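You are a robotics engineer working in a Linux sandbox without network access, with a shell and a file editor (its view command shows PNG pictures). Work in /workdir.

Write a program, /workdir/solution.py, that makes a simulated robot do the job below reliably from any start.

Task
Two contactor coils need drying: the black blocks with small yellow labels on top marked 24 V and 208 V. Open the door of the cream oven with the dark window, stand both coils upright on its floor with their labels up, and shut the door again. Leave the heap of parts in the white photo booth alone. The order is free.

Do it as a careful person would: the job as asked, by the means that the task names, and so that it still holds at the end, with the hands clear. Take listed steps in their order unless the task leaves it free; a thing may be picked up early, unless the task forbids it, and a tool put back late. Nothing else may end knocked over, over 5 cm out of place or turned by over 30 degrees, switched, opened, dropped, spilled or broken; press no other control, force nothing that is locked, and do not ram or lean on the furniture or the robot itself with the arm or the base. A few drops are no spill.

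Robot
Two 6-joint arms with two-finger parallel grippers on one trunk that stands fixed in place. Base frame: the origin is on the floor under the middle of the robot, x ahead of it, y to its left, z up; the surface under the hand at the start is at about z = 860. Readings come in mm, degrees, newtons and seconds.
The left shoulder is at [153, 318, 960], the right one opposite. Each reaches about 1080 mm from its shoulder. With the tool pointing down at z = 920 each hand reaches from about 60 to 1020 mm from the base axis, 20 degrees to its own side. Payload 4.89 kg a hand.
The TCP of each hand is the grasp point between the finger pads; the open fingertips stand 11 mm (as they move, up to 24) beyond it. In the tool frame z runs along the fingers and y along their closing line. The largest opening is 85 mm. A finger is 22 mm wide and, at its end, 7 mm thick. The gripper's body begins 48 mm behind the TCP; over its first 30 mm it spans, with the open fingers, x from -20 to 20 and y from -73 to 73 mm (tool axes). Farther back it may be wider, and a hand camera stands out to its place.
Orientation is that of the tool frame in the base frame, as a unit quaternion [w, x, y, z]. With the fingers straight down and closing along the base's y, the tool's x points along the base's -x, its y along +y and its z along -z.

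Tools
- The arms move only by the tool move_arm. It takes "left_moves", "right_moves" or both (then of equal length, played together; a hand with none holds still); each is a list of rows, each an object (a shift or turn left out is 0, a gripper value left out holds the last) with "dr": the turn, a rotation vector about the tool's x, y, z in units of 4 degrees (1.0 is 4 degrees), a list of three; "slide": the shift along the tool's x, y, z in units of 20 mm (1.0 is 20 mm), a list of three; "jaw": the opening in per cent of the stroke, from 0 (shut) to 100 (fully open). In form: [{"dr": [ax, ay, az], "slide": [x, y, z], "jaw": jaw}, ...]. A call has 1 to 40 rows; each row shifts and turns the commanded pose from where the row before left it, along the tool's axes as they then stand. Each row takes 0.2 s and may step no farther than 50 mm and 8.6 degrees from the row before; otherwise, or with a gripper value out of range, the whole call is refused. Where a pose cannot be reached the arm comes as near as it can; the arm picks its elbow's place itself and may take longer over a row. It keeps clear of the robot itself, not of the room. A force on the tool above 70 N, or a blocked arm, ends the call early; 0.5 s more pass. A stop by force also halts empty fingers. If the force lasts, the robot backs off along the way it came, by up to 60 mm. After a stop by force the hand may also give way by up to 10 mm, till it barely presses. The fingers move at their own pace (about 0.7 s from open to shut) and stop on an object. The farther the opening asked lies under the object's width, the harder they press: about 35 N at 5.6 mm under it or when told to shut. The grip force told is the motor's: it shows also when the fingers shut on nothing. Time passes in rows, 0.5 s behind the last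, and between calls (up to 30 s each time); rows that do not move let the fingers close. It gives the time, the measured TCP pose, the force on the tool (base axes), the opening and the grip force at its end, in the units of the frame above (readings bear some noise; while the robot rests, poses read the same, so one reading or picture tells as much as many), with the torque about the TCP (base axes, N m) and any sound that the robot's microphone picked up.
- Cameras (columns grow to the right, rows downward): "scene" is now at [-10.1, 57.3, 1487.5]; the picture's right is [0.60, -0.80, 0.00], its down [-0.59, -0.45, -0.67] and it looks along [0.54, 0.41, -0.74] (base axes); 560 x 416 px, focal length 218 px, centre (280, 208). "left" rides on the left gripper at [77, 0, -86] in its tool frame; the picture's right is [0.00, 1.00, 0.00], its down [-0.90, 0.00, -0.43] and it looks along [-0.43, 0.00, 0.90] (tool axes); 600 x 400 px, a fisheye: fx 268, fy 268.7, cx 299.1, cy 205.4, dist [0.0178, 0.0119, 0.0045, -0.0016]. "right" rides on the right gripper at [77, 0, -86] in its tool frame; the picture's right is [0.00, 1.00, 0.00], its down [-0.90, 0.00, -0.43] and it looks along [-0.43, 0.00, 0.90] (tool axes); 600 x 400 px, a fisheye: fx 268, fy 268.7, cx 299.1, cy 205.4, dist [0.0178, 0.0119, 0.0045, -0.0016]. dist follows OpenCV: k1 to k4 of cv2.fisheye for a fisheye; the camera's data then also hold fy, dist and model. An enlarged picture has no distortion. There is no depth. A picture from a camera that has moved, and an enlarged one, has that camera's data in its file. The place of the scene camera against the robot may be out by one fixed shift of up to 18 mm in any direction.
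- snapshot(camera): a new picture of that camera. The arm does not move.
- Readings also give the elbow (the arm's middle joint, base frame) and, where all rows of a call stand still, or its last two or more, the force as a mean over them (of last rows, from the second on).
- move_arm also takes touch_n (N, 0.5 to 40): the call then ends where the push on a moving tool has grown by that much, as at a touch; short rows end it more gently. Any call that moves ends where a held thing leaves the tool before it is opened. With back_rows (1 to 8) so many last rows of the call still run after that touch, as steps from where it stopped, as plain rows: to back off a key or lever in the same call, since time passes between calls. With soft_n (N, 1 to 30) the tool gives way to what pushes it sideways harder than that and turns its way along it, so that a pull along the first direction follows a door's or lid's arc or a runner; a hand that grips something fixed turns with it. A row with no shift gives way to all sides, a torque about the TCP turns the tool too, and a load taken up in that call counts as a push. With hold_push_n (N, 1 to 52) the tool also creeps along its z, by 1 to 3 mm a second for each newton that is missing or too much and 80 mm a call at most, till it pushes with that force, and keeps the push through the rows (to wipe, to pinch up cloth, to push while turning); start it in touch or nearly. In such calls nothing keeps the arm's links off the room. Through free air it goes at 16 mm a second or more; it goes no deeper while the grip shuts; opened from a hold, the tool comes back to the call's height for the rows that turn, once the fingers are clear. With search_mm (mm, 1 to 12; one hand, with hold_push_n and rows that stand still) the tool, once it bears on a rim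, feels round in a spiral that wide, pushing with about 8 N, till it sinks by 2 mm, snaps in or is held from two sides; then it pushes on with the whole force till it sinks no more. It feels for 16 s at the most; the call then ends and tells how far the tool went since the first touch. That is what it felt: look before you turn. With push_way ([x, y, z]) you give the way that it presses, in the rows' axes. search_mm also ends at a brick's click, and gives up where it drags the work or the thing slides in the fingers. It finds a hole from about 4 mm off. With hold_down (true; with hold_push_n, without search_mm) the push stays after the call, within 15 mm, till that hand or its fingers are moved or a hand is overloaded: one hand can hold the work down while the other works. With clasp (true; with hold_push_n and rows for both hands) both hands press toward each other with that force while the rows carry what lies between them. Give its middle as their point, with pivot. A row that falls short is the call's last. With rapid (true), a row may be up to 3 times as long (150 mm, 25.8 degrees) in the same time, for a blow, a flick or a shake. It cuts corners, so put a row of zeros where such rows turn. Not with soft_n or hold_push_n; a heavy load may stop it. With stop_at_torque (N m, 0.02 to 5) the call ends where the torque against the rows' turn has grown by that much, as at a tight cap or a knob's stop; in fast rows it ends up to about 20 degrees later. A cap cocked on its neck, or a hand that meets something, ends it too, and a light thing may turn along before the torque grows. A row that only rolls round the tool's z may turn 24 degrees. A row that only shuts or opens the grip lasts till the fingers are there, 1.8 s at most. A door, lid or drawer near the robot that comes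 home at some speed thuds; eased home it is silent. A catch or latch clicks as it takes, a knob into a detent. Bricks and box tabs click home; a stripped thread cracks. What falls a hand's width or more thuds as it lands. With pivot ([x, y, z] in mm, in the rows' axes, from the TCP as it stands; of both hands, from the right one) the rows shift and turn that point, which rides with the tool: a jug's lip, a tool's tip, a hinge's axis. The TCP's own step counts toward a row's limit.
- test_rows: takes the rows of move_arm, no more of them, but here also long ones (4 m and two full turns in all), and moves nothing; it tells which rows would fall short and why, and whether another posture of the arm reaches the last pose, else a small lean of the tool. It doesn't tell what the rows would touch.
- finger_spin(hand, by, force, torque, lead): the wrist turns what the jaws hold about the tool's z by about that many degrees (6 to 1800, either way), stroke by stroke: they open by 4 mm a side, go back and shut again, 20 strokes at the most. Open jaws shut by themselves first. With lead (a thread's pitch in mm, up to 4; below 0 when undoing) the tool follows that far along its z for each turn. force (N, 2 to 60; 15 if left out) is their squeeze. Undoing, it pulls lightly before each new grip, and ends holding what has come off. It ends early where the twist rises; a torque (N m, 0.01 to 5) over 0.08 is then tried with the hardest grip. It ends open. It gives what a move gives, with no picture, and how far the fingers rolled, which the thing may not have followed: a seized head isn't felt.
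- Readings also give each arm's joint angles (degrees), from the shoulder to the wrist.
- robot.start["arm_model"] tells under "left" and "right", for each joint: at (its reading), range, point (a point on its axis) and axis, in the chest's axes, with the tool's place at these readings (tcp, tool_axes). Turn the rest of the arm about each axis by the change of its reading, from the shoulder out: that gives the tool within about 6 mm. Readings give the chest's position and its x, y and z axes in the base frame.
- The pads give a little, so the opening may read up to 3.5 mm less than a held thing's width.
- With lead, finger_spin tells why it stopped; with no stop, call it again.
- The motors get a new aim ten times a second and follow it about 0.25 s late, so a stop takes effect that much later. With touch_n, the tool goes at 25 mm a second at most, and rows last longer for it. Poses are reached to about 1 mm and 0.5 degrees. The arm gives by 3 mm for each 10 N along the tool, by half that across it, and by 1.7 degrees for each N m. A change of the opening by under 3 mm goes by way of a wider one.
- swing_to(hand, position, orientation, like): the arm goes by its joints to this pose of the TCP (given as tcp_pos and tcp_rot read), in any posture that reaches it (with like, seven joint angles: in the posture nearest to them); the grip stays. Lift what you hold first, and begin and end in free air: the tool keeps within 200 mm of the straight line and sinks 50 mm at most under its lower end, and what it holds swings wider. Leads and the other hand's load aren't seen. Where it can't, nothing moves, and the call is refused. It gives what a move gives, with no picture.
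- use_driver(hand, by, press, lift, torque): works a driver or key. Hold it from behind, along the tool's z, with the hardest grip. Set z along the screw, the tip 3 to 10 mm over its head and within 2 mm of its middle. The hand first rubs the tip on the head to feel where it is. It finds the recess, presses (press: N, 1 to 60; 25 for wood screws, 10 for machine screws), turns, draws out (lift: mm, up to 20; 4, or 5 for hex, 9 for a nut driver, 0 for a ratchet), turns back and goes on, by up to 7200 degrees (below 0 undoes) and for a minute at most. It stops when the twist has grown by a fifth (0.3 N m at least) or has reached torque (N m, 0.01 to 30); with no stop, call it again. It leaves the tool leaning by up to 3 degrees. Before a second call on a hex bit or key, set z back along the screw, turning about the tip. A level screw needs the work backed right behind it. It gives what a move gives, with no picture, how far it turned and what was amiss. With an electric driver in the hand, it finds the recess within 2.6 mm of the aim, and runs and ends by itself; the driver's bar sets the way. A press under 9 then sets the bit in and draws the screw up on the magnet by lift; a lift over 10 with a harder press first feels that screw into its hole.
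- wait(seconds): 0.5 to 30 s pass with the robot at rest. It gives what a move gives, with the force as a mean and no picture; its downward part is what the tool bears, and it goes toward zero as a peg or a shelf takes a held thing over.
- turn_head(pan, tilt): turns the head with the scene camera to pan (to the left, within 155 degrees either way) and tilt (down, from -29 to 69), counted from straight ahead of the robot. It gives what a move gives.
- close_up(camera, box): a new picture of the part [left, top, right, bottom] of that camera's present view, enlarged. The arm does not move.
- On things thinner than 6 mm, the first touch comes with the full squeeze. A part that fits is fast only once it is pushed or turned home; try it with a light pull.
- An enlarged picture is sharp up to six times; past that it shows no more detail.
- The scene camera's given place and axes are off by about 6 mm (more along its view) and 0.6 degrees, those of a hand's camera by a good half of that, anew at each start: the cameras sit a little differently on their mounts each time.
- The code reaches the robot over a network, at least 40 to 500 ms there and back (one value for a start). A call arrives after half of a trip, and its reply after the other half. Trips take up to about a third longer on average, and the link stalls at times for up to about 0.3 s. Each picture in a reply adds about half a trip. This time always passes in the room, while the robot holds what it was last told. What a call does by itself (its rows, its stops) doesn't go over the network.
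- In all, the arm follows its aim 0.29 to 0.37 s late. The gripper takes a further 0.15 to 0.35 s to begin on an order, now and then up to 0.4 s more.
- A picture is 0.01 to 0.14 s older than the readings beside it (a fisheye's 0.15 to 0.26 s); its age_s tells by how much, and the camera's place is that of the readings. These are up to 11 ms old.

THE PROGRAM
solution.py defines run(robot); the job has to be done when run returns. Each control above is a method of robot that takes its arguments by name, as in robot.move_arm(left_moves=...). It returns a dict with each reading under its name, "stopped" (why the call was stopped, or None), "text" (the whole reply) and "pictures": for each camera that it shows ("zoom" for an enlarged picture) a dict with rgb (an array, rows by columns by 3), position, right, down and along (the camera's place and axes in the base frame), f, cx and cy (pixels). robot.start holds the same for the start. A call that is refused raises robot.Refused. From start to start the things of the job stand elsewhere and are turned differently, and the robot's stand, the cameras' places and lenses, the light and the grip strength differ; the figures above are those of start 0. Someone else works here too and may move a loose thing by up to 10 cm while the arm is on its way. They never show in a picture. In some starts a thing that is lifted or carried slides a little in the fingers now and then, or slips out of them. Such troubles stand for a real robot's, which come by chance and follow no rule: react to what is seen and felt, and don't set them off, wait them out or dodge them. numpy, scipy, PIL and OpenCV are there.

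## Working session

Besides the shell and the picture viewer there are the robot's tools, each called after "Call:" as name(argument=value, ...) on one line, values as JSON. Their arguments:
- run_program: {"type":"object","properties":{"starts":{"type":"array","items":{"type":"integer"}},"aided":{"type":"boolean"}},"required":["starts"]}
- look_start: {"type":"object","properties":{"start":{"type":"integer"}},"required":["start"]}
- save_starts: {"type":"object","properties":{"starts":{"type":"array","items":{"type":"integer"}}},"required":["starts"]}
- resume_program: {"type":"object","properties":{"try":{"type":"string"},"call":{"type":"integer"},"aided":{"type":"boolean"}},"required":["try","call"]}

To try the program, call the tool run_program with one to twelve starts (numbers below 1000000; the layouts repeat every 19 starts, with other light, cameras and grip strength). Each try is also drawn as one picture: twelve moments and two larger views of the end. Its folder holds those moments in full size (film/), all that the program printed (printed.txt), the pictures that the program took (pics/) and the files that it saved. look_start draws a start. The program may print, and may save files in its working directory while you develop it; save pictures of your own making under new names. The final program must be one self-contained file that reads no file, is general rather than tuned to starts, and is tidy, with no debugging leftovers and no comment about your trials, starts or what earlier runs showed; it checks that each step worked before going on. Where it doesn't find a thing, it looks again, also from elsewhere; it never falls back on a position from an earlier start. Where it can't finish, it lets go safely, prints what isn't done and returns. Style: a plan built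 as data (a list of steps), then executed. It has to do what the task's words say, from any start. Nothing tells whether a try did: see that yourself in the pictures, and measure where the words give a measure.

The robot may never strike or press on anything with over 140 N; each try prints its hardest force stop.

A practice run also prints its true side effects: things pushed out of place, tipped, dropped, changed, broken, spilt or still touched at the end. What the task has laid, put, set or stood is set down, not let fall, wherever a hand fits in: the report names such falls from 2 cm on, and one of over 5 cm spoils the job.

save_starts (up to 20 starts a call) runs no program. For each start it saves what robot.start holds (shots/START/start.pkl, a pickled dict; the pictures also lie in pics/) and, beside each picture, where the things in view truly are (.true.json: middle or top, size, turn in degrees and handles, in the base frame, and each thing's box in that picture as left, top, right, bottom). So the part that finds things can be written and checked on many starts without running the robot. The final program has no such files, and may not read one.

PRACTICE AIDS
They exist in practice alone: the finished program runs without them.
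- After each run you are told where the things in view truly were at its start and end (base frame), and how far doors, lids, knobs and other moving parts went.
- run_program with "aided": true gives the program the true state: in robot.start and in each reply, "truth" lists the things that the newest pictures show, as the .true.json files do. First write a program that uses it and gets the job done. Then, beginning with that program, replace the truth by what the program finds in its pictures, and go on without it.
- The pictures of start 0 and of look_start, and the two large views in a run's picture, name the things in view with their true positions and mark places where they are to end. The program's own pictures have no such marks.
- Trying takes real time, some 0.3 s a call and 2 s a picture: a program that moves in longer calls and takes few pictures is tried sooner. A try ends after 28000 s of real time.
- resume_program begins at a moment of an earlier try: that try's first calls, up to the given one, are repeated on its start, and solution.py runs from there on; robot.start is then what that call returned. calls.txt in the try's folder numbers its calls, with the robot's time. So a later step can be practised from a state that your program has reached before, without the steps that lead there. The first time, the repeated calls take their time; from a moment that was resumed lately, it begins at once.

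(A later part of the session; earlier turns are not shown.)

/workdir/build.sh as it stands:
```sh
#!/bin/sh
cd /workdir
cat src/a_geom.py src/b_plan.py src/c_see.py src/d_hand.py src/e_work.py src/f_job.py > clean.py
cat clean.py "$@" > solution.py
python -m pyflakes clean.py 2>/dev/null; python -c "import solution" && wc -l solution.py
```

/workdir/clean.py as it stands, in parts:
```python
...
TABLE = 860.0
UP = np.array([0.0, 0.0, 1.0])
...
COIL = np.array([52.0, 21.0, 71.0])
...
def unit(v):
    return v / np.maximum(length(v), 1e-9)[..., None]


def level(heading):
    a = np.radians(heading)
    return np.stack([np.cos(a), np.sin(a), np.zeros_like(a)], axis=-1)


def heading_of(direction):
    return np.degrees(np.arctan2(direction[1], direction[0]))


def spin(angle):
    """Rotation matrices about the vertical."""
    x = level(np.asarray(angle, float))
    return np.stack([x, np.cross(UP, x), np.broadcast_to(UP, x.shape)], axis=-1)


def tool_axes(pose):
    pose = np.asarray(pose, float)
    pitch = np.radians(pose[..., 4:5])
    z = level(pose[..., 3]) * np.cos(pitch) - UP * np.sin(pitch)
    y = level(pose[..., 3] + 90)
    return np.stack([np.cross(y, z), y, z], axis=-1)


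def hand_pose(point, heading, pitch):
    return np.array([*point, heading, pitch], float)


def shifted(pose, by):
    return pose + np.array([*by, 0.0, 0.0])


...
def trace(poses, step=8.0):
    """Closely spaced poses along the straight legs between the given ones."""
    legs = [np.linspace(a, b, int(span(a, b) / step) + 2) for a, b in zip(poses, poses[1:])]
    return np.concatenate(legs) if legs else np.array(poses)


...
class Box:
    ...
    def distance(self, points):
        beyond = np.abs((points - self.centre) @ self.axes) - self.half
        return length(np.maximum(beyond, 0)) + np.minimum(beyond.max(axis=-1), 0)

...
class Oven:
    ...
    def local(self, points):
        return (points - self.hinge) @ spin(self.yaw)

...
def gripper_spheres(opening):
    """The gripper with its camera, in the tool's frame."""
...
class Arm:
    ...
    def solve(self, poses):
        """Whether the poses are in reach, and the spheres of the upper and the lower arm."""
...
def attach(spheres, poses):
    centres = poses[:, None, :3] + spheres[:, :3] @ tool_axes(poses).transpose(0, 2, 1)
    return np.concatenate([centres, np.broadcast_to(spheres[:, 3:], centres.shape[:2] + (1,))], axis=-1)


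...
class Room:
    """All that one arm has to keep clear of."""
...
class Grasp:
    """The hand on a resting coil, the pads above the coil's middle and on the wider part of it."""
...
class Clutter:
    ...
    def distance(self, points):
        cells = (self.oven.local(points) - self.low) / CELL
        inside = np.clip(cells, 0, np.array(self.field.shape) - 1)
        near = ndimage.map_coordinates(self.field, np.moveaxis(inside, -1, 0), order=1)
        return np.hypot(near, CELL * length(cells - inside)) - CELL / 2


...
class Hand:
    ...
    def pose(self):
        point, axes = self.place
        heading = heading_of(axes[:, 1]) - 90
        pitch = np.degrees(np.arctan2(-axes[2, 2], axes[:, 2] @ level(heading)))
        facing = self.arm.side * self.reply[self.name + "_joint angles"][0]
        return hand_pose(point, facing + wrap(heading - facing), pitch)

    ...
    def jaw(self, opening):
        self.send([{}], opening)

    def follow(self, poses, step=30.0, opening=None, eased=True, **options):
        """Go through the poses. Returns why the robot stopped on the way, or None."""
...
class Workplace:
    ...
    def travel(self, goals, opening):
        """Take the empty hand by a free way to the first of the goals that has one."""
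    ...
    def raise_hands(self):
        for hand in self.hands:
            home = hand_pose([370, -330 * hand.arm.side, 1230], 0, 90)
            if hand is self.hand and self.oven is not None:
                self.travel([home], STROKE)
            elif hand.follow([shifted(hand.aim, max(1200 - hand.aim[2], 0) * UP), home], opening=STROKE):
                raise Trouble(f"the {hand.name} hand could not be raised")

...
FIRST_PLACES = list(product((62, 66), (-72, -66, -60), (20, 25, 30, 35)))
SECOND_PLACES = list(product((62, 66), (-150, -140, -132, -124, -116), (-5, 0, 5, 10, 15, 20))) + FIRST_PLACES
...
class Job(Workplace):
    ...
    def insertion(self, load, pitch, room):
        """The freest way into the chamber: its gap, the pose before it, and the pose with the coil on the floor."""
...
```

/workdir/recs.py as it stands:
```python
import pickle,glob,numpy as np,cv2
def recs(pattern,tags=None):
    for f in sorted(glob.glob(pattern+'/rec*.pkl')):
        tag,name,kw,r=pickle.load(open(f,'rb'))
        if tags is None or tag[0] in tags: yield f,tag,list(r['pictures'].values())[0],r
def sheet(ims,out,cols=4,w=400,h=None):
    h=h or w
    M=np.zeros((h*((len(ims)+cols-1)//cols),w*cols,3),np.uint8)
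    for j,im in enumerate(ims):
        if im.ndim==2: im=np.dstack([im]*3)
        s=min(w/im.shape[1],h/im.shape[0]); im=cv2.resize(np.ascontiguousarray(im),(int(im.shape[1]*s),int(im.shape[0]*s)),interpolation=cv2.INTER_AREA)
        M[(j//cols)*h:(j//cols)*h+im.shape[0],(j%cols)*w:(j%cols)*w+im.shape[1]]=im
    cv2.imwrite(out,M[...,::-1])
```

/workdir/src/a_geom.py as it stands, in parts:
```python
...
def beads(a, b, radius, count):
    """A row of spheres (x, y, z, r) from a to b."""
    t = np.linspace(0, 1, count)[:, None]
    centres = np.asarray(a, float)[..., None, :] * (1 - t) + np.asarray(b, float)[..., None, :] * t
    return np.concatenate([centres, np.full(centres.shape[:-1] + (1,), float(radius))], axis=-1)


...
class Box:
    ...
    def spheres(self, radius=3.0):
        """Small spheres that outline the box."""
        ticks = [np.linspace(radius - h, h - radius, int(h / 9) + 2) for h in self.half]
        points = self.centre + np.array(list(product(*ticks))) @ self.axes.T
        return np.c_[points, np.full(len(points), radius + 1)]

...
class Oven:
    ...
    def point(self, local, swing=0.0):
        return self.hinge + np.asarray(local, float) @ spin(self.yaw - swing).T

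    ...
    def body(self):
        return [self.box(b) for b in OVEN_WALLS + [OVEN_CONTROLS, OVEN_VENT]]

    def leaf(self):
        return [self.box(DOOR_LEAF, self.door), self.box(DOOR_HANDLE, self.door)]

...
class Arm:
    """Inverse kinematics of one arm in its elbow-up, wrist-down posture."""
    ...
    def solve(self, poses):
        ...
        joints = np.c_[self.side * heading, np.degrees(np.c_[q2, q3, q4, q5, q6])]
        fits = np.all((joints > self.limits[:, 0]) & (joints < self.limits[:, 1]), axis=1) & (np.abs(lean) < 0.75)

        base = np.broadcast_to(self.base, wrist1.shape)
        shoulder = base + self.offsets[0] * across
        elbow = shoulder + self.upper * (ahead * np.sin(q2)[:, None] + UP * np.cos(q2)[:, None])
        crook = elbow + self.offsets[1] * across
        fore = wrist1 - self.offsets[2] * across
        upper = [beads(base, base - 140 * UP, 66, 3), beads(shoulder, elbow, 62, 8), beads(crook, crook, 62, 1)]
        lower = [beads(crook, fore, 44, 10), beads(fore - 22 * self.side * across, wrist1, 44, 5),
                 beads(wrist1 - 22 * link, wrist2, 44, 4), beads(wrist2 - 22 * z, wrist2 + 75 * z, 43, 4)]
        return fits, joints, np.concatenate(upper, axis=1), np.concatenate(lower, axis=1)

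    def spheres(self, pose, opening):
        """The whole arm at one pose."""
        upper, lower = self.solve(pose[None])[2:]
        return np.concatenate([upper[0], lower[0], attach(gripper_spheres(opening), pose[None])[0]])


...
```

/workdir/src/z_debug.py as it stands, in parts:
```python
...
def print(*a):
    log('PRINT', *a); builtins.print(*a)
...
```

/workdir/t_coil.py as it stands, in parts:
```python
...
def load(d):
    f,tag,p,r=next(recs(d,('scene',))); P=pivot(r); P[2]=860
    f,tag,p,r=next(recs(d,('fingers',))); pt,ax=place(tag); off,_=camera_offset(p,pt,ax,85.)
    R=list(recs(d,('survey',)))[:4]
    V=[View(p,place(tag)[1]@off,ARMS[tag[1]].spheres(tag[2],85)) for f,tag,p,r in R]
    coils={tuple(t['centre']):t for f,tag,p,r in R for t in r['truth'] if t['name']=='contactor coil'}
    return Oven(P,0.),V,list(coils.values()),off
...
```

```bash
cd /workdir && cat > lay.py <<'EOF'
import pickle,json
exec(open('clean.py').read())
np.set_printoptions(precision=1,suppress=True,linewidth=170)
def truth(i):
    T={};coils={}
    for c in ['scene','left','right']:
        for t in json.load(open(f'shots/{i}/pics/000_{c}.true.json'))['things']:
            if t['name']=='contactor coil': coils[tuple(t['centre'])]=t
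            else: T[t['name']]=t
    bx=lambda t: Box(np.array(t['centre']),spin(t['yaw']),np.array(t['size'])/2)
    ov=Oven(np.array(T['dryer door']['pivot'],float)*[1,1,0]+TABLE*UP,0.)
    obs={n:bx(t) for n,t in T.items() if 'foot_top_z' in t and t['size'][2]>5}
    return ov,[Box(np.array([*t['centre'][:2],TABLE+35.5]),spin(t['yaw']),COIL/2) for t in coils.values()],obs
if __name__=='__main__':
  for i in range(19):
    ov,coils,obs=truth(i)
    print(i,ov.hinge[:2],[(ov.local(c.centre)[:2].round().tolist(),round(heading_of(c.axes[:,0]))) for c in coils],{n[:9]:ov.local(b.centre)[:2].round().astype(int).tolist() for n,b in obs.items() if n[:5] in('screw','rubbe')})
EOF
python lay.py
```

```text
0 [728. 358.] [([-446.0, -84.0], 99), ([-330.0, -174.0], 75)] {'screw jar': [-258, -378], 'rubber st': [-174, -398]}
1 [728. 358.] [([-186.0, -280.0], -137), ([-404.0, -150.0], -130)] {'screw jar': [-258, -378], 'rubber st': [-95, -398]}
2 [878. 408.] [([-368.0, -62.0], -40), ([-265.0, -296.0], -119)] {'screw jar': [-258, -378], 'rubber st': [-185, -398]}
3 [778. 408.] [([-176.0, -471.0], 98), ([-310.0, -92.0], -29)] {'screw jar': [-258, -378], 'rubber st': [-96, -398]}
4 [728. 358.] [([-412.0, -195.0], -19), ([-475.0, -132.0], -91)] {'screw jar': [-258, -378], 'rubber st': [-128, -433]}
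5 [878. 408.] [([-290.0, -64.0], 14), ([-401.0, -78.0], 85)] {'screw jar': [-258, -378]}
6 [978. 408.] [([-233.0, -215.0], -76), ([-319.0, -2.0], 78)] {'screw jar': [-258, -378]}
7 [ 828. -142.] [([-108.0, -296.0], 156), ([-276.0, -41.0], 78)] {'screw jar': [-258, -378], 'rubber st': [-162, -398]}
8 [828. 458.] [([-219.0, -234.0], -51), ([-310.0, -247.0], -15)] {'screw jar': [-258, -378], 'rubber st': [-169, -398]}
9 [728. 358.] [([-472.0, -94.0], -12), ([-269.0, -157.0], -48)] {'screw jar': [-258, -378], 'rubber st': [-128, -324]}
10 [ 828. -142.] [([-367.0, -110.0], 29), ([-363.0, -304.0], -28)] {'screw jar': [-258, -378], 'rubber st': [-128, -444]}
11 [ 828. -142.] [([-352.0, -30.0], -150), ([-305.0, -103.0], 124)] {'screw jar': [-258, -378], 'rubber st': [-128, -314]}
12 [728. 458.] [([-345.0, -299.0], 89), ([-354.0, -134.0], 94)] {'screw jar': [-258, -378], 'rubber st': [-128, -239]}
13 [928. 458.] [([-470.0, -301.0], 172), ([-223.0, -293.0], 158)] {'screw jar': [-258, -378]}
14 [778. 508.] [([-132.0, -222.0], -165), ([-250.0, -195.0], 83)] {'screw jar': [-258, -378], 'rubber st': [-166, -398]}
15 [ 828. -142.] [([-351.0, -242.0], -140), ([-325.0, -22.0], 65)] {'screw jar': [-258, -378], 'rubber st': [-128, -340]}
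16 [778. 408.] [([-397.0, -241.0], -99), ([-255.0, -189.0], -129)] {'screw jar': [-258, -378], 'rubber st': [-128, -313]}
17 [ 828. -142.] [([-413.0, -214.0], 174), ([-273.0, -30.0], -51)] {'screw jar': [-258, -378], 'rubber st': [-128, -246]}
18 [978. 408.] [([-225.0, -188.0], 60), ([-375.0, -166.0], 124)] {}
```

```bash
cd /workdir && cat > src/x_probe.py <<'EOF'

def run(robot):
    np.set_printoptions(precision=1, suppress=True, linewidth=200)
    job=Job(robot); job.raise_hands(); h=job.hand; A=h.arm
    h.jaw(30)
    def parts(p):
        f,j,u,l=A.solve(p[None]); l=l[0]
        return f[0],j[0],l
    def place(xy,heading,pitch,z):
        p=hand_pose([xy[0]+200,xy[1],1100],heading,pitch)
        for _ in range(20):
            l=parts(p)[2]; p[:3]+=np.array([*xy,z])-l[14,:3]
        return p
    for xy,heading,pitch in [((560,330),0,0),((560,330),0,12),((560,330),0,-20),((560,330),0,-40),((480,330),0,-40),((680,330),-20,-40),((560,380),-50,-25),((560,380),-70,-25)]:
        p=place(xy,heading,pitch,TABLE+95)
        f,j,l=parts(p)
        hb=(attach(gripper_spheres(30),p[None])[0]@[0,0,1,-1]).min()-TABLE
        print('pose',p,f,j,'hand bottom',round(hb))
        if not f: continue
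        s=h.follow([shifted(p,130*UP),p])
        if s: print('stopped',s); break
        for k in range(40):
            before=h.pose
            s=h.follow([shifted(h.aim,-1.5*UP)],eased=False)
            d=h.pose-before
            zb=parts(before)[2][14,2]; za=parts(h.pose)[2][14,2]
            if s or zb-za<0.9 or abs(d[4])>0.15 or h.force>4:
                l=parts(h.pose)[2]
                print('   contact: wrist1 height',round(za-TABLE,1),'step',round(zb-za,1),'d',d,'F',round(h.force,1),s,'slope',np.degrees(np.arcsin(unit(l[9,:3]-l[0,:3])[2])).round(),'link',unit(l[18,:3]-l[14,:3]).round(2))
                break
        h.follow([shifted(h.aim,130*UP)])
    for xy,heading,pitch in [((560,380),-80,25),((560,380),-80,15),((560,380),-80,5),((560,380),-80,-10)]:
        p=hand_pose([620,270,TABLE+130],heading,pitch)
        p[2]-=(attach(gripper_spheres(30),p[None])[0]@[0,0,1,-1]).min()-TABLE-25
        f,j,l=parts(p); print('cam pose',p,f,j,'wrist1',l[14,2]-TABLE)
        if not f or l[14,2]-TABLE<100: continue
        h.follow([shifted(p,100*UP),p])
        s=h.follow([shifted(p,-40*UP)],step=1.0,eased=False,touch_n=3)
        print('   ',s and s[:40],'model gap at touch',((attach(gripper_spheres(30),h.pose[None])[0]@[0,0,1,-1]).min()-TABLE).round(1),'tcp',h.pose,h.reply['left_wrist_force'],h.reply['left_torque'])
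        h.follow([shifted(h.aim,100*UP)])
EOF
./build.sh src/x_probe.py
```

```text
1362 solution.py
```

Call:
run_program(starts=[13], aided=true)

```text
start 13: the program ran to its end; ended at 65 s after 21 calls; force stops 0; side effects: none; picture: runs/012_start13/film.png
truly, at the start (base frame, mm): dryer door middle [930.0, 347.0, 988.0], turned to 0.0 degrees (shut 0.0, open 110.0); contactor coil middle [458.0, 157.0, 896.0], turned 172.0 degrees; coil dryer chamber top [1040.0, 343.0, 900.0], turned -90.0 degrees; contactor coil middle [705.0, 165.0, 896.0], turned 158.0 degrees; kitchen scale tare button middle [514.0, -155.0, 879.0], slid to -0.0 (shut 0.0, open 2.0); test card middle [510.0, 75.0, 860.0], turned 0.0 degrees; lid middle [670.0, 80.0, 949.0], turned -90.0 degrees; kitchen scale middle [600.0, -100.0, 869.0], turned -90.0 degrees; screw jar middle [670.0, 80.0, 906.0], turned -90.0 degrees
truly, at the end (base frame, mm): dryer door middle [930.0, 347.0, 988.0], turned to 0.0 degrees (shut 0.0, open 110.0); contactor coil middle [458.0, 157.0, 896.0], turned 172.0 degrees; coil dryer chamber top [1040.0, 343.0, 900.0], turned -90.0 degrees; contactor coil middle [705.0, 165.0, 896.0], turned 158.0 degrees; lid middle [670.0, 80.0, 949.0], turned -90.0 degrees; screw jar middle [670.0, 80.0, 906.0], turned -90.0 degrees; test card middle [510.0, 75.0, 860.0], turned 0.0 degrees; dryer heat dial middle [931.0, 200.0, 986.0], turned to -50.0 degrees (shut -50.0, open 50.0); rubber stamp middle [800.0, 26.0, 899.0], turned -80.0 degrees; ink pad middle [885.0, 36.0, 866.0], turned -90.0 degrees; kitchen scale middle [600.0, -100.0, 869.0], turned -90.0 degrees; kitchen scale tare button middle [514.0, -155.0, 879.0],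 slid to -0.0 (shut 0.0, open 2.0)
truly, parts that move: dryer door turns from 0 (shut) to 110 (open) degrees: 0 at the start, 0 to 0 on the way, 0 at the end; kitchen scale tare button slides from 0 (shut) to 2 (open) mm: -0 at the start, -0 to -0 on the way, -0 at the end; dryer heat dial turns from -50 (shut) to 50 (open) degrees: -50 at the start, -50 to -50 on the way, -50 at the end
pose [ 802.   330.  1054.9    0.     0. ] True [ -5.1  40.5 106.4 236.9  84.9  -0. ] hand bottom 98
   contact: wrist1 height 92.7 step 1.8 d [ 2.6 -0.3 -1.1 -0.5 -0.2] F 1.2 None slope -57.0 link [-0. -0.  1.]
pose [ 817.5  331.8 1002.4    0.    12. ] True [ -5.1  40.5 106.4 224.8  85.   -1.1] hand bottom 69
   contact: wrist1 height 95.2 step -1.1 d [-1.3  0.3  0.   0.   0.3] F 1.0 None slope -57.0 link [0.2 0.  1. ]
pose [ 753.2  327.  1131.6    0.   -20. ] True [ -5.1  40.5 106.4 256.9  85.2   1.7] hand bottom 144
   contact: wrist1 height 93.1 step 1.8 d [ 0.4  1.4 -1.  -0.5 -0.3] F 1.8 None slope -57.0 link [-0.3 -0.   0.9]
pose [ 681.3  324.3 1187.     0.   -40. ] False [ -5.1  40.5 106.4 277.   86.1   3.3] hand bottom 182
pose [ 601.3  323.2 1186.9    0.   -40. ] False [ -6.1  34.6 120.2 285.   85.3   3.9] hand bottom 182
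pose [ 786.7  261.8 1184.1  -20.   -40. ] True [ -4.1  51.   83.  266.6  71.8  16. ] hand bottom 180
   contact: wrist1 height 94.3 step -0.7 d [-1.5  0.7 -0.1  0.1  0.4] F 0.8 None slope -44.0 link [-0.7 -0.1  0.7]
pose [ 633.   198.9 1129.4  -50.   -25. ] False [-10.9  40.  107.6 281.3  37.6  37.2] hand bottom 136
pose [ 542.1  156.  1089.3  -70.   -25. ] False [-10.9  40.  107.6 308.8  26.5  69.3] hand bottom 96
cam pose [620. 270. 931. -80.  25.] True [ -22.    20.4  116.2  112.6   27.5 -116.6] wrist1 213.83432995390422
    stopped in row 30 (left hand): the force model gap at touch -2.6 tcp [621.2 271.2 903.5 -80.   24.9] [0.8, -0.4, 1.1] [0.1, -0.01, -0.03]
cam pose [620.  270.  952.6 -80.   15. ] True [ -23.5   21.2  113.3   93.4   20.1 -132.9] wrist1 221.02107565245433
    stopped in row 30 (left hand): the force model gap at touch -1.4 tcp [618.7 268.2 925.5 -79.7  15.3] [-0.8, 0.5, 0.1] [0.05, 0.06, 0.02]
cam pose [620.  270.  972.7 -80.    5. ] False [ -24.3   24.9  106.1   60.5   15.2 -161.2] wrist1 228.0478109656508
cam pose [620.  270.  998.7 -80.  -10. ] False [-24.   39.   91.2   4.2  17.2 145.2] wrist1 177.4978029969086
```

```bash
cd /workdir && python - <<'EOF'
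s=open('src/x_probe.py').read()
a=s.index("    for xy,heading,pitch in [((560,330),0,0)")
s=s[:a]+'''    for xy,heading,pitch in [((560,330),0,0),((560,330),0,12),((560,330),0,-30),((680,330),-20,-40),((660,380),-40,-15),((660,380),-70,12),((660,380),-85,18)]:
        p=place(xy,heading,pitch,TABLE+95)
        f,j,l=parts(p)
        hb=(attach(gripper_spheres(30),p[None])[0]@[0,0,1,-1]).min()-TABLE
        print('pose',p,f,j,'hand bottom',round(hb),'slope',np.degrees(np.arcsin(unit(l[9,:3]-l[0,:3])[2])).round(),'link',unit(l[18,:3]-l[14,:3]).round(2))
        if not f or hb<45: continue
        s=h.follow([shifted(p,130*UP),p])
        if s: print('stopped',s); break
        out=[]
        for H in range(82,36,-4):
            if hb-(95-H)<6: break
            s=h.follow([shifted(p,(H-95)*UP)],step=3,eased=False)
            q=np.radians(h.reply['left_joint angles']); z=960+425*np.cos(q[1])+392*np.cos(q[1]+q[3])-TABLE
            out.append((H,round(z,1),round(h.pose[4]-pitch,1),round(h.force)))
            h.follow([p])
            if s or z>H+4: print(s); break
        print('   ',np.array(out).tolist())
        h.follow([shifted(h.aim,130*UP)])
'''
open('src/x_probe.py','w').write(s)
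EOF
./build.sh src/x_probe.py
```

```text
1353 solution.py
```

Call:
run_program(starts=[13])

```text
start 13: the program ran to its end; ended at 152 s after 75 calls; force stops 0; side effects: none; picture: runs/013_start13/film.png
truly, at the start (base frame, mm): dryer door middle [930.0, 347.0, 988.0], turned to 0.0 degrees (shut 0.0, open 110.0); contactor coil middle [458.0, 157.0, 896.0], turned 172.0 degrees; coil dryer chamber top [1040.0, 343.0, 900.0], turned -90.0 degrees; contactor coil middle [705.0, 165.0, 896.0], turned 158.0 degrees; kitchen scale tare button middle [514.0, -155.0, 879.0], slid to -0.0 (shut 0.0, open 2.0); test card middle [510.0, 75.0, 860.0], turned 0.0 degrees; lid middle [670.0, 80.0, 949.0], turned -90.0 degrees; kitchen scale middle [600.0, -100.0, 869.0], turned -90.0 degrees; screw jar middle [670.0, 80.0, 906.0], turned -90.0 degrees
truly, at the end (base frame, mm): dryer door middle [930.0, 347.0, 988.0], turned to 0.0 degrees (shut 0.0, open 110.0); contactor coil middle [458.0, 157.0, 896.0], turned 172.0 degrees; coil dryer chamber top [1040.0, 343.0, 900.0], turned -90.0 degrees; contactor coil middle [705.0, 165.0, 896.0], turned 158.0 degrees; dryer heat dial middle [931.0, 200.0, 986.0], turned to -50.0 degrees (shut -50.0, open 50.0); lid middle [670.0, 80.0, 949.0], turned -90.0 degrees; screw jar middle [670.0, 80.0, 906.0], turned -90.0 degrees; rubber stamp middle [800.0, 26.0, 899.0], turned -80.0 degrees; kitchen scale tare button middle [514.0, -155.0, 879.0], slid to -0.0 (shut 0.0, open 2.0); ink pad middle [885.0, 36.0, 866.0], turned -90.0 degrees
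truly, parts that move: dryer door turns from 0 (shut) to 110 (open) degrees: 0 at the start, 0 to 0 on the way, 0 at the end; kitchen scale tare button slides from 0 (shut) to 2 (open) mm: -0 at the start, -0 to -0 on the way, -0 at the end; dryer heat dial turns from -50 (shut) to 50 (open) degrees: -50 at the start, -50 to -50 on the way, -50 at the end; print key slides from 0 (shut) to 4 (open) mm: -0 at the start, -0 to -0 on the way, -0 at the end; printer lid turns from 0 (shut) to 105 (open) degrees: -0 at the start, -0 to -0 on the way, -0 at the end
pose [ 802.   330.  1054.9    0.     0. ] True [ -5.1  40.5 106.4 236.9  84.9  -0. ] hand bottom 98 slope -57.0 link [0. 0. 1.]
None
    [[82.0, 81.5, -0.3, 0.0], [78.0, 78.9, 0.2, 1.0], [74.0, 74.3, -0.2, 0.0], [70.0, 70.7, -0.0, 1.0], [66.0, 66.8, -0.6, 1.0], [62.0, 66.4, -0.6, 1.0]]
pose [ 817.5  331.8 1002.4    0.    12. ] True [ -5.1  40.5 106.4 224.8  85.   -1.1] hand bottom 69 slope -57.0 link [0.2 0.  1. ]
None
    [[82.0, 85.0, 0.2, 1.0], [78.0, 79.9, 0.3, 1.0], [74.0, 74.3, 0.2, 1.0], [70.0, 71.2, 0.2, 1.0], [66.0, 67.8, 0.3, 0.0], [62.0, 66.8, -0.6, 1.0]]
pose [ 719.7  325.6 1162.5    0.   -30. ] True [ -5.1  40.5 106.4 267.   85.6   2.5] hand bottom 165 slope -57.0 link [-0.5 -0.   0.9]
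None
    [[82.0, 81.3, -0.1, 1.0], [78.0, 79.6, -0.1, 0.0], [74.0, 72.7, -0.1, 1.0], [70.0, 67.8, -0.1, 1.0], [66.0, 67.3, -0.3, 1.0], [62.0, 66.8, -0.7, 1.0]]
pose [ 786.7  261.8 1184.1  -20.   -40. ] True [ -4.1  51.   83.  266.6  71.8  16. ] hand bottom 180 slope -44.0 link [-0.7 -0.1  0.7]
None
    [[82.0, 83.4, 0.4, 1.0], [78.0, 79.3, 0.3, 1.0], [74.0, 72.0, -0.5, 1.0], [70.0, 72.2, 0.2, 1.0], [66.0, 66.8, 0.3, 2.0], [62.0, 66.2, -0.6, 1.0]]
pose [ 801.7  223.8 1110.1  -40.   -15. ] True [ -9.1  48.6  88.4 249.2  43.1  16.6] hand bottom 129 slope -47.0 link [-0.4 -0.1  0.9]
None
    [[82.0, 82.2, 0.3, 1.0], [78.0, 76.9, -0.4, 1.0], [74.0, 72.6, -0.3, 1.0], [70.0, 71.3, 0.2, 1.0], [66.0, 65.7, 0.1, 1.0], [62.0, 65.5, -0.1, 1.0], [58.0, 64.4, -0.6, 1.0]]
pose [814.6 169.3 971.2 -70.   12. ] False [ -9.1  48.6  88.4 178.7  16.2 -47.1] hand bottom 37 slope -47.0 link [0.7 0.1 0.7]
pose [776.5 166.1 858.9 -85.   18. ] True [  -9.1   48.6   88.4  124.6   18.4 -102.9] hand bottom -62 slope -47.0 link [ 1.   0.1 -0.2]
```

```bash
cd /workdir && cp -r src src_v2 && python - <<'EOF'
s=open('src/a_geom.py').read()
old=s[s.index("        upper = [beads(base, base"):s.index("        return fits, joints")]
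new='''        upper = [beads(base, base - 140 * UP, 66, 3), beads(shoulder, elbow, 62, 8), beads(crook, crook, 62, 1)]
        lower = [beads(crook, fore, 68, 10), beads(fore, wrist1, 50, 5),
                 beads(wrist1 - 20 * link, wrist2, 48, 4), beads(wrist2 - 20 * z, wrist2 + 70 * z, 46, 4)]
'''
s=s.replace(old,new); open('src/a_geom.py','w').write(s)
EOF
./build.sh; cat > t_ins.py <<'EOF'
from lay import *
st=pickle.load(open('shots/0/start.pkl','rb'))
L,R=Arm('left',st),Arm('right',st)
for i in range(19):
    ov,coils,obs=truth(i); ov.door=106
    arm,oth=(L,R) if ov.hinge[1]>115 else (R,L)
    other=oth.spheres(hand_pose([370,-330*oth.side,1230],0,90),85)
    obs=[Box(b.centre,b.axes,b.half+5) for b in obs.values()]
    out=[]
    for pitch in (31,35):
        c=Box(np.array([0,0,TABLE+35.5]),np.eye(3),COIL/2); load=Grasp(c,0,pitch).load
        for inside,places in (([],FIRST_PLACES),([Box(ov.point([62,-66,75.5]),spin(30),COIL/2)],SECOND_PLACES)):
          res=[]
          for extra in ([],coils[:1],coils[1:]):
            room=Room(arm,ov.body()+ov.leaf()+obs+inside+extra,other)
            class J: stowed=inside; oven=ov
            g,e,r=Job.insertion(J,load,pitch,room)
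            res.append(f'{g:.0f}')
            if inside: res[-1]+=f'({ov.local(r[:3])[1]:.0f},{r[3]:.0f})'; break
          out.append('/'.join(res))
    print(i,arm.name,out)
EOF
python t_ins.py
```

```text
1322 solution.py
0 left ['8/8/8', '8(-126,15)', '2/2/2', '7(-126,15)']
1 left ['8/8/8', '8(-126,15)', '2/2/2', '7(-126,15)']
2 left ['11/11/11', '8(-126,15)', '3/3/3', '7(-126,15)']
3 left ['11/11/11', '8(-126,15)', '3/3/3', '7(-126,15)']
4 left ['8/8/8', '8(-126,15)', '2/2/2', '7(-126,15)']
5 left ['11/10/11', '8(-126,15)', '3/3/3', '7(-126,15)']
6 left ['11/8/11', '8(-126,15)', '3/3/3', '7(-126,15)']
7 right ['9/9/9', '9(-149,-5)', '6/6/6', '8(-149,-5)']
8 left ['11/9/11', '8(-126,15)', '5/5/5', '7(-126,15)']
9 left ['8/8/8', '8(-126,15)', '2/2/2', '7(-126,15)']
10 right ['9/9/9', '9(-149,-5)', '6/6/6', '8(-149,-5)']
11 right ['-9/-9/-9', '-0(-139,-5)', '4/4/4', '8(-149,-5)']
12 left ['9/9/9', '8(-126,15)', '5/5/5', '7(-126,15)']
13 left ['11/11/11', '8(-126,15)', '5/5/5', '7(-126,15)']
14 left ['12/12/9', '8(-126,15)', '5/5/5', '7(-126,15)']
15 right ['3/3/3', '9(-149,-5)', '6/6/6', '8(-149,-5)']
16 left ['11/11/8', '8(-126,15)', '3/3/3', '7(-126,15)']
17 right ['-6/-6/-6', '3(-150,0)', '5/5/5', '8(-149,-5)']
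18 left ['11/4/11', '8(-126,15)', '3/3/3', '7(-126,15)']
```

```bash
cd /workdir && python - <<'EOF'
import cv2,numpy as np
ims=[cv2.imread(f) for f in ('runs/003_start0/pics/039_zoom.png','runs/003_start0/pics/041_zoom.png','runs/002_start0/pics/008_zoom.png')]
print([i.shape for i in ims])
ims=[np.clip(255*(i/255.)**.6,0,255).astype(np.uint8) for i in ims]
H=max(i.shape[0] for i in ims)
cv2.imwrite('pics/a.png',np.hstack([np.pad(i,((0,H-i.shape[0]),(0,0),(0,0))) for i in ims]))
EOF
```

```text
[(600, 600, 3), (600, 600, 3), (416, 560, 3)]
```

View /workdir/pics/a.png

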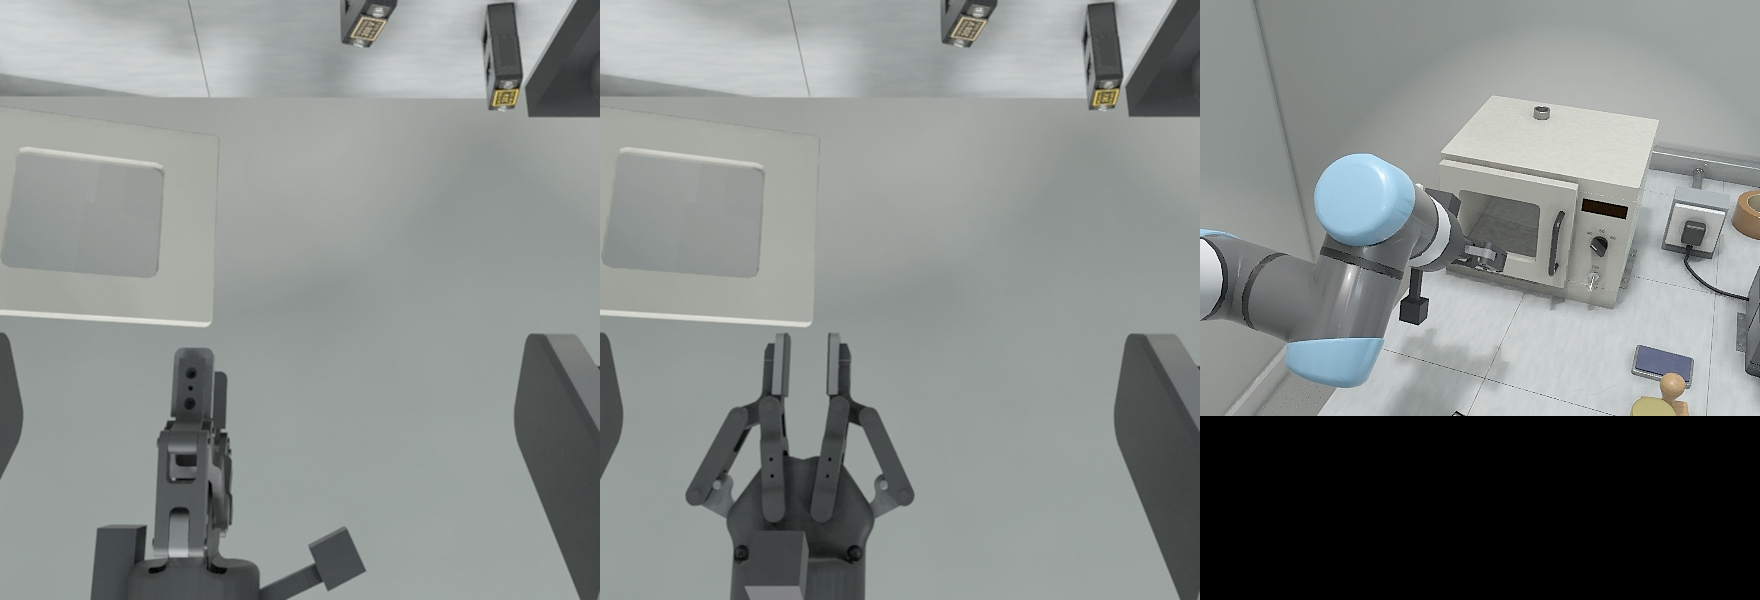

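```bash
cd /workdir && cat > src/x_probe.py <<'EOF'

def run(robot):
    np.set_printoptions(precision=1, suppress=True, linewidth=200)
    robot.start['pictures']={n:robot.snapshot(camera=n)['pictures'][n] for n in ('left','right')}
    job=Job(robot); h=job.hand; A=h.arm
    ov=job.oven=Oven(np.array([978.,408.,860.]),0.,107)
    job.coils=[Box(ov.point([-233,-215,35.5]),spin(-76),COIL/2),Box(ov.point([-319,-2,35.5]),spin(78),COIL/2)]
    print([t for t in robot.start.get('truth',[]) if 'door' in t['name'] or 'chamber' in t['name']])
    for z,heading,pitch in [(85,10,45),(100,10,45),(115,10,40),(130,10,33),(85,10,52),(85,30,45),(150,10,33)]:
        p=hand_pose(ov.point([-50,-150 if heading<20 else -130,z]),heading,pitch)
        job.travel([p],30)
        s=h.follow([shifted(p,150*level(heading))],step=2,eased=False,touch_n=3)
        q=h.pose; sp=attach(gripper_spheres(30),q[None])[0]
        g=np.min([b.distance(sp[:,:3])-sp[:,3] for b in ov.body()],axis=0)
        e=ov.point([12,ov.local(q[:3])[1]-(ov.local(q[:3])[0]-12)*np.tan(np.radians(heading)),210]); 
        print(z,heading,pitch,s and s[:30],ov.local(q[:3]),q[3:],'model gap',g.min().round(1),g.argmin(),'edge in tool',(e-q[:3])@tool_axes(q),h.reply['left_wrist_force'],h.reply['left_torque'])
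        h.follow([p],step=10)
EOF
./build.sh src/x_probe.py
```

```text
1339 solution.py
```

Call:
resume_program(try="009_start6", call=36, aided=true)

```text
start 6: the program ran to its end; ended at 222 s after 30 calls; force stops 1, the hardest at 70 N; side effects: none; picture: runs/014_start6/film.png
truly, at the start (base frame, mm): dryer door middle [979.0, 298.0, 988.0], turned to 0.0 degrees (shut 0.0, open 110.0); contactor coil middle [745.0, 193.0, 896.0], turned -76.0 degrees; coil dryer chamber top [1090.0, 293.0, 900.0], turned -90.0 degrees; contactor coil middle [659.0, 406.0, 896.0], turned 78.0 degrees; test card middle [560.0, 25.0, 860.0], turned 0.0 degrees; lid middle [720.0, 30.0, 949.0], turned -90.0 degrees; screw jar middle [720.0, 30.0, 906.0], turned -90.0 degrees; kitchen scale tare button middle [564.0, -205.0, 879.0], slid to -0.0 (shut 0.0, open 2.0); kitchen scale middle [650.0, -150.0, 869.0], turned -90.0 degrees
truly, at the end (base frame, mm): dryer door middle [874.0, 444.0, 988.0], turned to 110.0 degrees (shut 0.0, open 110.0); contactor coil middle [745.0, 193.0, 896.0], turned -76.0 degrees; coil dryer chamber top [1090.0, 293.0, 900.0], turned -90.0 degrees; contactor coil middle [659.0, 406.0, 896.0], turned 78.0 degrees; dryer heat dial middle [981.0, 150.0, 986.0], turned to -50.0 degrees (shut -50.0, open 50.0); dryer heat switch middle [976.0, 150.0, 915.0], turned to -25.0 degrees (shut -25.0, open 25.0); rubber stamp middle [933.0, 10.0, 899.0], turned -80.0 degrees; ink pad middle [1018.0, 20.0, 866.0], turned -90.0 degrees; lid middle [720.0, 30.0, 949.0], turned -90.0 degrees; screw jar middle [720.0, 30.0, 906.0], turned -90.0 degrees; label printer plug middle [1177.0, 10.0, 922.0], turned -90.0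 degrees; label printer cord middle [1119.0, -28.0, 871.0]; printer power switch middle [957.0, -126.0, 945.0], turned to -25.0 degrees (shut -25.0, open 25.0); kitchen scale tare button middle [564.0, -205.0, 879.0], slid to -0.0 (shut 0.0, open 2.0); printer lid middle [1048.0, -160.0, 935.0], turned to -0.0 degrees (shut 0.0, open 105.0); label roll middle [1046.0, -160.0, 903.0], turned -154.0 degrees
truly, parts that move: dryer door turns from 0 (shut) to 110 (open) degrees: 0 at the start, 0 to 110 on the way, 110 at the end; kitchen scale tare button slides from 0 (shut) to 2 (open) mm: -0 at the start, -0 to -0 on the way, -0 at the end; dryer heat dial turns from -50 (shut) to 50 (open) degrees: -50 at the start, -50 to -50 on the way, -50 at the end; dryer heat switch turns from -25 (shut) to 25 (open) degrees: -25 at the start, -25 to -25 on the way, -25 at the end; printer power switch turns from -25 (shut) to 25 (open) degrees: -25 at the start, -25 to -25 on the way, -25 at the end; print key slides from 0 (shut) to 4 (open) mm: -0 at the start, -0 to -0 on the way, -0 at the end; printer lid turns from 0 (shut) to 105 (open) degrees: -0 at the start, -0 to -0 on the way, -0 at the end
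[{'name': 'dryer door', 'centre': [872.0, 439.0, 988.0], 'handles': [[800.0, 502.0, 988.0]], 'moves': 'turns', 'axis': [0.0, 0.0, -1.0], 'pivot': [978.0, 408.0, 860.0], 'now': 107.0, 'shut_open': [0.0, 110.0]}, {'name': 'coil dryer chamber', 'top': [1090.0, 293.0, 900.0], 'size': [180.0, 180.0], 'yaw': -90.0}]
85 10 45 stopped in row 31 (left hand): [  82.4 -126.8   84.8] [ 9.7 44.4] model gap -21.2 9 edge in tool [ -39.4   -0.3 -138.7] [0.3, -0.8, -0.2] [0.01, 0.02, -0.02]
100 10 45 stopped in row 10 (left hand): [  42.9 -133.3   98.9] [10.1 44.9] model gap -6.2 6 edge in tool [ -56.5    0.1 -100.7] [-0.4, 0.4, 0.2] [-0.04, -0.06, -0.02]
115 10 40 stopped in row 8 (left hand):  [  38.8 -133.9  115.1] [10.1 39.8] model gap 5.1 6 edge in tool [-55.4   0.1 -81.7] [-0.1, 0.0, 0.1] [0.04, -0.01, -0.01]
130 10 33 stopped in row 13 (left hand): [  49.4 -132.6  130.2] [10.  33.1] model gap 5.8 6 edge in tool [-46.2  -0.  -75.4] [0.3, -0.4, -0.1] [0.01, -0.01, 0.03]
85 10 52 stopped in row 8 (left hand):  [  37.8 -135.    85.6] [10.2 51.7] model gap -6.3 7 edge in tool [ -56.6    0.1 -113.8] [-0.3, -0.6, -0.3] [-0.04, 0.01, -0.01]
85 30 45 stopped in row 34 (left hand): [ 72.3 -63.   83.7] [29.9 44.5] model gap -19.5 9 edge in tool [ -41.2   -0.2 -138.2] [-0.5, 0.8, -0.2] [0.0, -0.05, 0.01]
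150 10 33 stopped in row 17 (left hand): [  57.  -130.6  151. ] [ 9.7 33.1] model gap 1.2 0 edge in tool [-24.5  -0.2 -70.5] [-1.6, 0.8, 0.6] [-0.1, -0.05, -0.01]
```

```bash
cd /workdir && python - <<'EOF'
s=open('src/x_probe.py').read()
s=s.replace("    for z,heading,pitch in [","""    def door(tag,mark):
        r=robot.snapshot(camera='scene'); P=trace(h.trail[mark-1:],10); f,j,u,l=A.solve(P)
        sp=np.concatenate([u,l,attach(gripper_spheres(h.opening),P)],axis=1); g=ov.leaf()[0].distance(sp[...,:3])-sp[...,3]
        print('   ',tag,[t['now'] for t in r['truth'] if t['name']=='dryer door'],'model gap to door',g.min().round(),g.min(axis=0).argmin()-12,h.reply['stopped'])
    for z,heading,pitch in [""")
s=s.replace("        job.travel([p],30)","        m=len(h.trail); job.travel([p],30); door('travel',m); m=len(h.trail)")
s=s.replace("        h.follow([p],step=10)","        door('in',m); m=len(h.trail); h.follow([p],step=10); door('out',m)")
open('src/x_probe.py','w').write(s)
EOF
./build.sh src/x_probe.py
```

```text
1343 solution.py
```

Call:
resume_program(try="009_start6", call=36, aided=true)

```text
start 6: the program ran to its end; ended at 224 s after 51 calls; force stops 0; side effects: none; picture: runs/015_start6/film.png
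truly, at the start (base frame, mm): dryer door middle [979.0, 298.0, 988.0], turned to 0.0 degrees (shut 0.0, open 110.0); contactor coil middle [745.0, 193.0, 896.0], turned -76.0 degrees; coil dryer chamber top [1090.0, 293.0, 900.0], turned -90.0 degrees; contactor coil middle [659.0, 406.0, 896.0], turned 78.0 degrees; test card middle [560.0, 25.0, 860.0], turned 0.0 degrees; lid middle [720.0, 30.0, 949.0], turned -90.0 degrees; screw jar middle [720.0, 30.0, 906.0], turned -90.0 degrees; kitchen scale tare button middle [564.0, -205.0, 879.0], slid to -0.0 (shut 0.0, open 2.0); kitchen scale middle [650.0, -150.0, 869.0], turned -90.0 degrees
truly, at the end (base frame, mm): dryer door middle [874.0, 444.0, 988.0], turned to 110.0 degrees (shut 0.0, open 110.0); contactor coil middle [745.0, 193.0, 896.0], turned -76.0 degrees; coil dryer chamber top [1090.0, 293.0, 900.0], turned -90.0 degrees; contactor coil middle [659.0, 406.0, 896.0], turned 78.0 degrees; dryer heat dial middle [981.0, 150.0, 986.0], turned to -50.0 degrees (shut -50.0, open 50.0); dryer heat switch middle [976.0, 150.0, 915.0], turned to -25.0 degrees (shut -25.0, open 25.0); rubber stamp middle [933.0, 10.0, 899.0], turned -80.0 degrees; ink pad middle [1018.0, 20.0, 866.0], turned -90.0 degrees; lid middle [720.0, 30.0, 949.0], turned -90.0 degrees; screw jar middle [720.0, 30.0, 906.0], turned -90.0 degrees; label printer plug middle [1177.0, 10.0, 922.0], turned -90.0 degrees; label printer cord middle [1119.0, -28.0, 871.0]; printer power switch middle [957.0, -126.0, 945.0], turned to -25.0 degrees (shut -25.0, open 25.0); kitchen scale tare button middle [564.0, -205.0, 879.0], slid to -0.0 (shut 0.0, open 2.0); printer lid middle [1048.0, -160.0, 935.0], turned to -0.0 degrees (shut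 0.0, open 105.0); label roll middle [1046.0, -160.0, 903.0], turned -154.0 degrees
truly, parts that move: dryer door turns from 0 (shut) to 110 (open) degrees: 0 at the start, 0 to 110 on the way, 110 at the end; kitchen scale tare button slides from 0 (shut) to 2 (open) mm: -0 at the start, -0 to -0 on the way, -0 at the end; dryer heat dial turns from -50 (shut) to 50 (open) degrees: -50 at the start, -50 to -50 on the way, -50 at the end; dryer heat switch turns from -25 (shut) to 25 (open) degrees: -25 at the start, -25 to -25 on the way, -25 at the end; printer power switch turns from -25 (shut) to 25 (open) degrees: -25 at the start, -25 to -25 on the way, -25 at the end; printer lid turns from 0 (shut) to 105 (open) degrees: -0 at the start, -0 to -0 on the way, -0 at the end
 row 10 (left hand): the force on the tool changed by as much as was asked; the commanded pose now lies on the row's line, as far along as the tool got
    out [107.5] model gap to door 9.0 9 None
    travel [107.5] model gap to door 54.0 9 None
115 10 40 stopped in row 8 (left hand):  [  39.5 -134.   115. ] [ 9.9 39.4] model gap 5.2 6 edge in tool [-55.7  -0.1 -81.9] [0.0, -0.7, 0.0] [0.03, -0.05, 0.0]
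    in [107.5] model gap to door 15.0 9 stopped in row 8 (left hand): the force on the tool changed by as much as was asked; the commanded pose now lies on the row's line, as far along as the tool got
    out [107.5] model gap to door 15.0 9 None
    travel [107.5] model gap to door 61.0 9 None
130 10 33 stopped in row 13 (left hand): [  50.1 -132.6  129.8] [10.  32.6] model gap 5.8 6 edge in tool [-46.7  -0.  -75.8] [-1.3, 1.2, -1.3] [-0.04, -0.11, -0.06]
    in [107.5] model gap to door 16.0 9 stopped in row 13 (left hand): the force on the tool changed by as much as was asked; the commanded pose now lies on the row's line, as far along as the tool got
    out [107.5] model gap to door 16.0 9 None
    travel [107.5] model gap to door 44.0 9 None
85 10 52 stopped in row 7 (left hand):  [  36.7 -134.7   85.9] [10.1 51.9] model gap -6.1 7 edge in tool [ -56.7    0.1 -113.2] [-2.4, -1.2, 0.0] [-0.01, -0.31, -0.02]
    in [107.5] model gap to door 5.0 9 stopped in row 7 (left hand): the force on the tool changed by as much as was asked; the commanded pose now lies on the row's line, as far along as the tool got
    out [107.5] model gap to door 5.0 9 None
    travel [107.5] model gap to door 44.0 9 None
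85 30 45 stopped in row 33 (left hand): [ 70.8 -62.6  83.7] [30.1 44.5] model gap -18.2 9 edge in tool [ -42.4    0.1 -137. ] [-0.1, 0.2, 0.3] [0.03, 0.03, 0.02]
    in [110.0] model gap to door -16.0 9 stopped in row 33 (left hand): the force on the tool changed by as much as was asked; the commanded pose now lies on the row's line, as far along as the tool got
    out [110.0] model gap to door -15.0 9 None
    travel [110.0] model gap to door 68.0 9 None
150 10 33 stopped in row 18 (left hand): [  56.9 -131.1  150.9] [ 9.7 32.5] model gap 1.7 6 edge in tool [-25.3  -0.2 -70.2] [0.3, -0.2, -0.4] [0.01, -0.06, -0.03]
    in [110.0] model gap to door 12.0 9 stopped in row 18 (left hand): the force on the tool changed by as much as was asked; the commanded pose now lies on the row's line, as far along as the tool got
    out [110.0] model gap to door 12.0 9 None
```

```bash
cd /workdir && grep -v "^ *[0-9]* *[0-9.]* any" runs/009_start2/log.txt | cut -c1-230 | head -50; python rv.py 009_start6 54 56 70 72 | cut -c1-200
```

```text
   4    9.7 spot_oven [Oven([872.5 415. ] 0.0), 0.80]
   6   13.7 camera_offset [[-0.8  2.2  1.8], 0.74]
   8   18.2 fit_oven [Oven([880. 409.] -0.2), 0.83]
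   8   18.2 table_edges [-494.00, 42.00]
  16   35.8 door_hold [15, 45]
  20   53.7 arc 5.0 F 4 w 9.6
  21   62.0 arc 105.8 F 4 w 9.6
  25   68.9 fit_door [107.30, 0.38]
  37   97.0 plan_stowing None
  37   97.0 plan_stowing Grasp([508.7 352.6 905.  -41.2  31. ])
  39  110.2 fit_coil [Box([-367.1  -64.8   35.5] yaw -40 tilt 0 ERR [ 2.6 -0.2 -0.5] 0 tt 0), 0.56] moved [-1.2 -2.2  0. ]
  39  110.2 plan_stowing Grasp([507.3 350.2 905.  -39.7  31. ])
  41  115.9 fit_coil [Box([-368.6  -64.8   35.5] yaw -40 tilt 0 ERR [ 1.1 -0.2 -0.5] 0 tt 0), 0.89] moved [-1.5  0.   0. ]
  44  124.7 insertion 10.7 (array([ 56.1, -75.4,  85. ]), array([29.8, 31. ]), np.float64(11.0))
  stop 45 128.3 stopped in row 14 (left hand): the held thing left the tool; the commanded pose is now the measured one F [-0.4, -0.3, 0.8]
PRINT stand the first coil in the oven: the coil slipped out of the fingers
  58  155.2 plan_stowing None
  58  155.2 plan_stowing Grasp([583.  338.9 905.  -31.9  31. ])
  60  164.8 fit_coil [Box([-290.1  -77.5   35.5] yaw -30 tilt 0 ERR [ 4.6 -0.2 -0.5] -0 tt 0), 0.54] moved [ 0.8 -2.5  0. ]
PRINT stand the first coil in the oven: the coil is no longer where it was
  72  190.8 plan_stowing None
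  72  190.8 plan_stowing Grasp([582.3 339.4 905.  -30.   31. ])
  74  199.7 fit_coil [Box([-289.7  -77.6   35.5] yaw -30 tilt 0 ERR [ 5.  -0.3 -0.5] 0 tt 0), 0.55] moved [ 1.8 -3.2  0. ]
  74  199.7 plan_stowing Grasp([584.  336.1 905.  -30.   31. ])
  76  204.4 fit_coil [Box([-293.4  -76.9   35.5] yaw -30 tilt 0 ERR [ 1.2  0.4 -0.5] 0 tt 0), 0.92] moved [-3.8  0.8  0. ]
  79  212.4 insertion 10.7 (array([ 56.1, -75.4,  85. ]), array([29.8, 31. ]), np.float64(11.0))
  stop 80 217.7 stopped in row 22 (left hand): the held thing left the tool; the commanded pose is now the measured one F [0.1, -0.1, 0.2]
PRINT stand the first coil in the oven: the coil slipped out of the fingers
  93  244.3 plan_stowing None
  93  244.3 plan_stowing None
  95  255.4 fit_coil [Box([ -90.3 -113.    35.5] yaw 12 tilt 0 ERR [ 1.2 -0.6 -0.5] 0 tt 0), 0.73] moved [-1.5 -1.   0. ]
PRINT stand the first coil in the oven: no way to move the coil to a better place
 107  281.7 plan_stowing Grasp([783.8 296.2 905.   11.2  31. ])
 109  291.6 fit_coil [Box([ -90.  -113.1   35.5] yaw 12 tilt 0 ERR [ 1.5 -0.7 -0.5] 0 tt 0), 0.74] moved [-1.  -1.2  0. ]
 109  291.6 plan_stowing Grasp([782.8 294.9 905.   12.   31. ])
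 111  295.7 fit_coil [Box([ -91.3 -112.6   35.5] yaw 12 tilt 0 ERR [ 0.2 -0.2 -0.5] 0 tt 0), 0.95] moved [-1.2  0.5  0. ]
 114  303.7 insertion 10.7 (array([ 56.1, -75.4,  85. ]), array([29.8, 31. ]), np.float64(11.0))
 116  306.1 held Box([ -27.7 -122.7   87.7] yaw 30 tilt 7 ERR [0.8 1.4 1.7] -0 tt 0) 0.81 before Box([ -28.5 -123.9   86.3] yaw 30 tilt 0 ERR [-0.   0.2  0.3] -0 tt 0)
 116  306.1 insertion 9.6 (array([ 55.3, -70.6,  86.7]), array([29.8, 31. ]), np.float64(11.0))
  stop 119 316.3 stopped in row 12 (left hand): the force on the tool changed by as much as was asked; the commanded pose now l F [0.9, 0.1, 0.5]
 122  322.1 set_down Box([ 62.2 -66.4  75.5] yaw 30 tilt 0 ERR [ 1.   1.3 -0.5] -0 tt 0)
 138  360.9 plan_stowing None
PRINT stand the second coil in the oven: no way to move the coil to a better place
 150  395.7 plan_stowing None
PRINT stand the second coil in the oven: no way to move the coil to a better place
 162  430.4 plan_stowing None
PRINT stand the second coil in the oven: no way to move the coil to a better place
 174  467.4 plan_stowing None
PRINT stand the second coil in the oven: no way to move the coil to a better place
 186  499.9 plan_stowing None
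54 see_chamber [-100.9 -164.8  239.9] [-0.4 39.1] [([61.0, -73.0, 76.0], 29.0, 0), ([-266.0, -67.0, 10.0], 73.0, 90)]
56 see_chamber [-98.5 -70.5 246. ] [ 0.  12.8] [([61.0, -73.0, 76.0], 29.0, 0), ([-266.0, -67.0, 10.0], 73.0, 90)]
70 find_label [-124.1  -78.6  161.5] [ 30.1 101.2] [([61.0, -73.0, 76.0], 29.0, 0), ([-266.0, -67.0, 10.0], 73.0, 90)]
72 find_label [-296.4  -27.7  205.7] [-0.  69.7] [([61.0, -73.0, 76.0], 29.0, 0), ([-266.0, -67.0, 10.0], 73.0, 90)]
```

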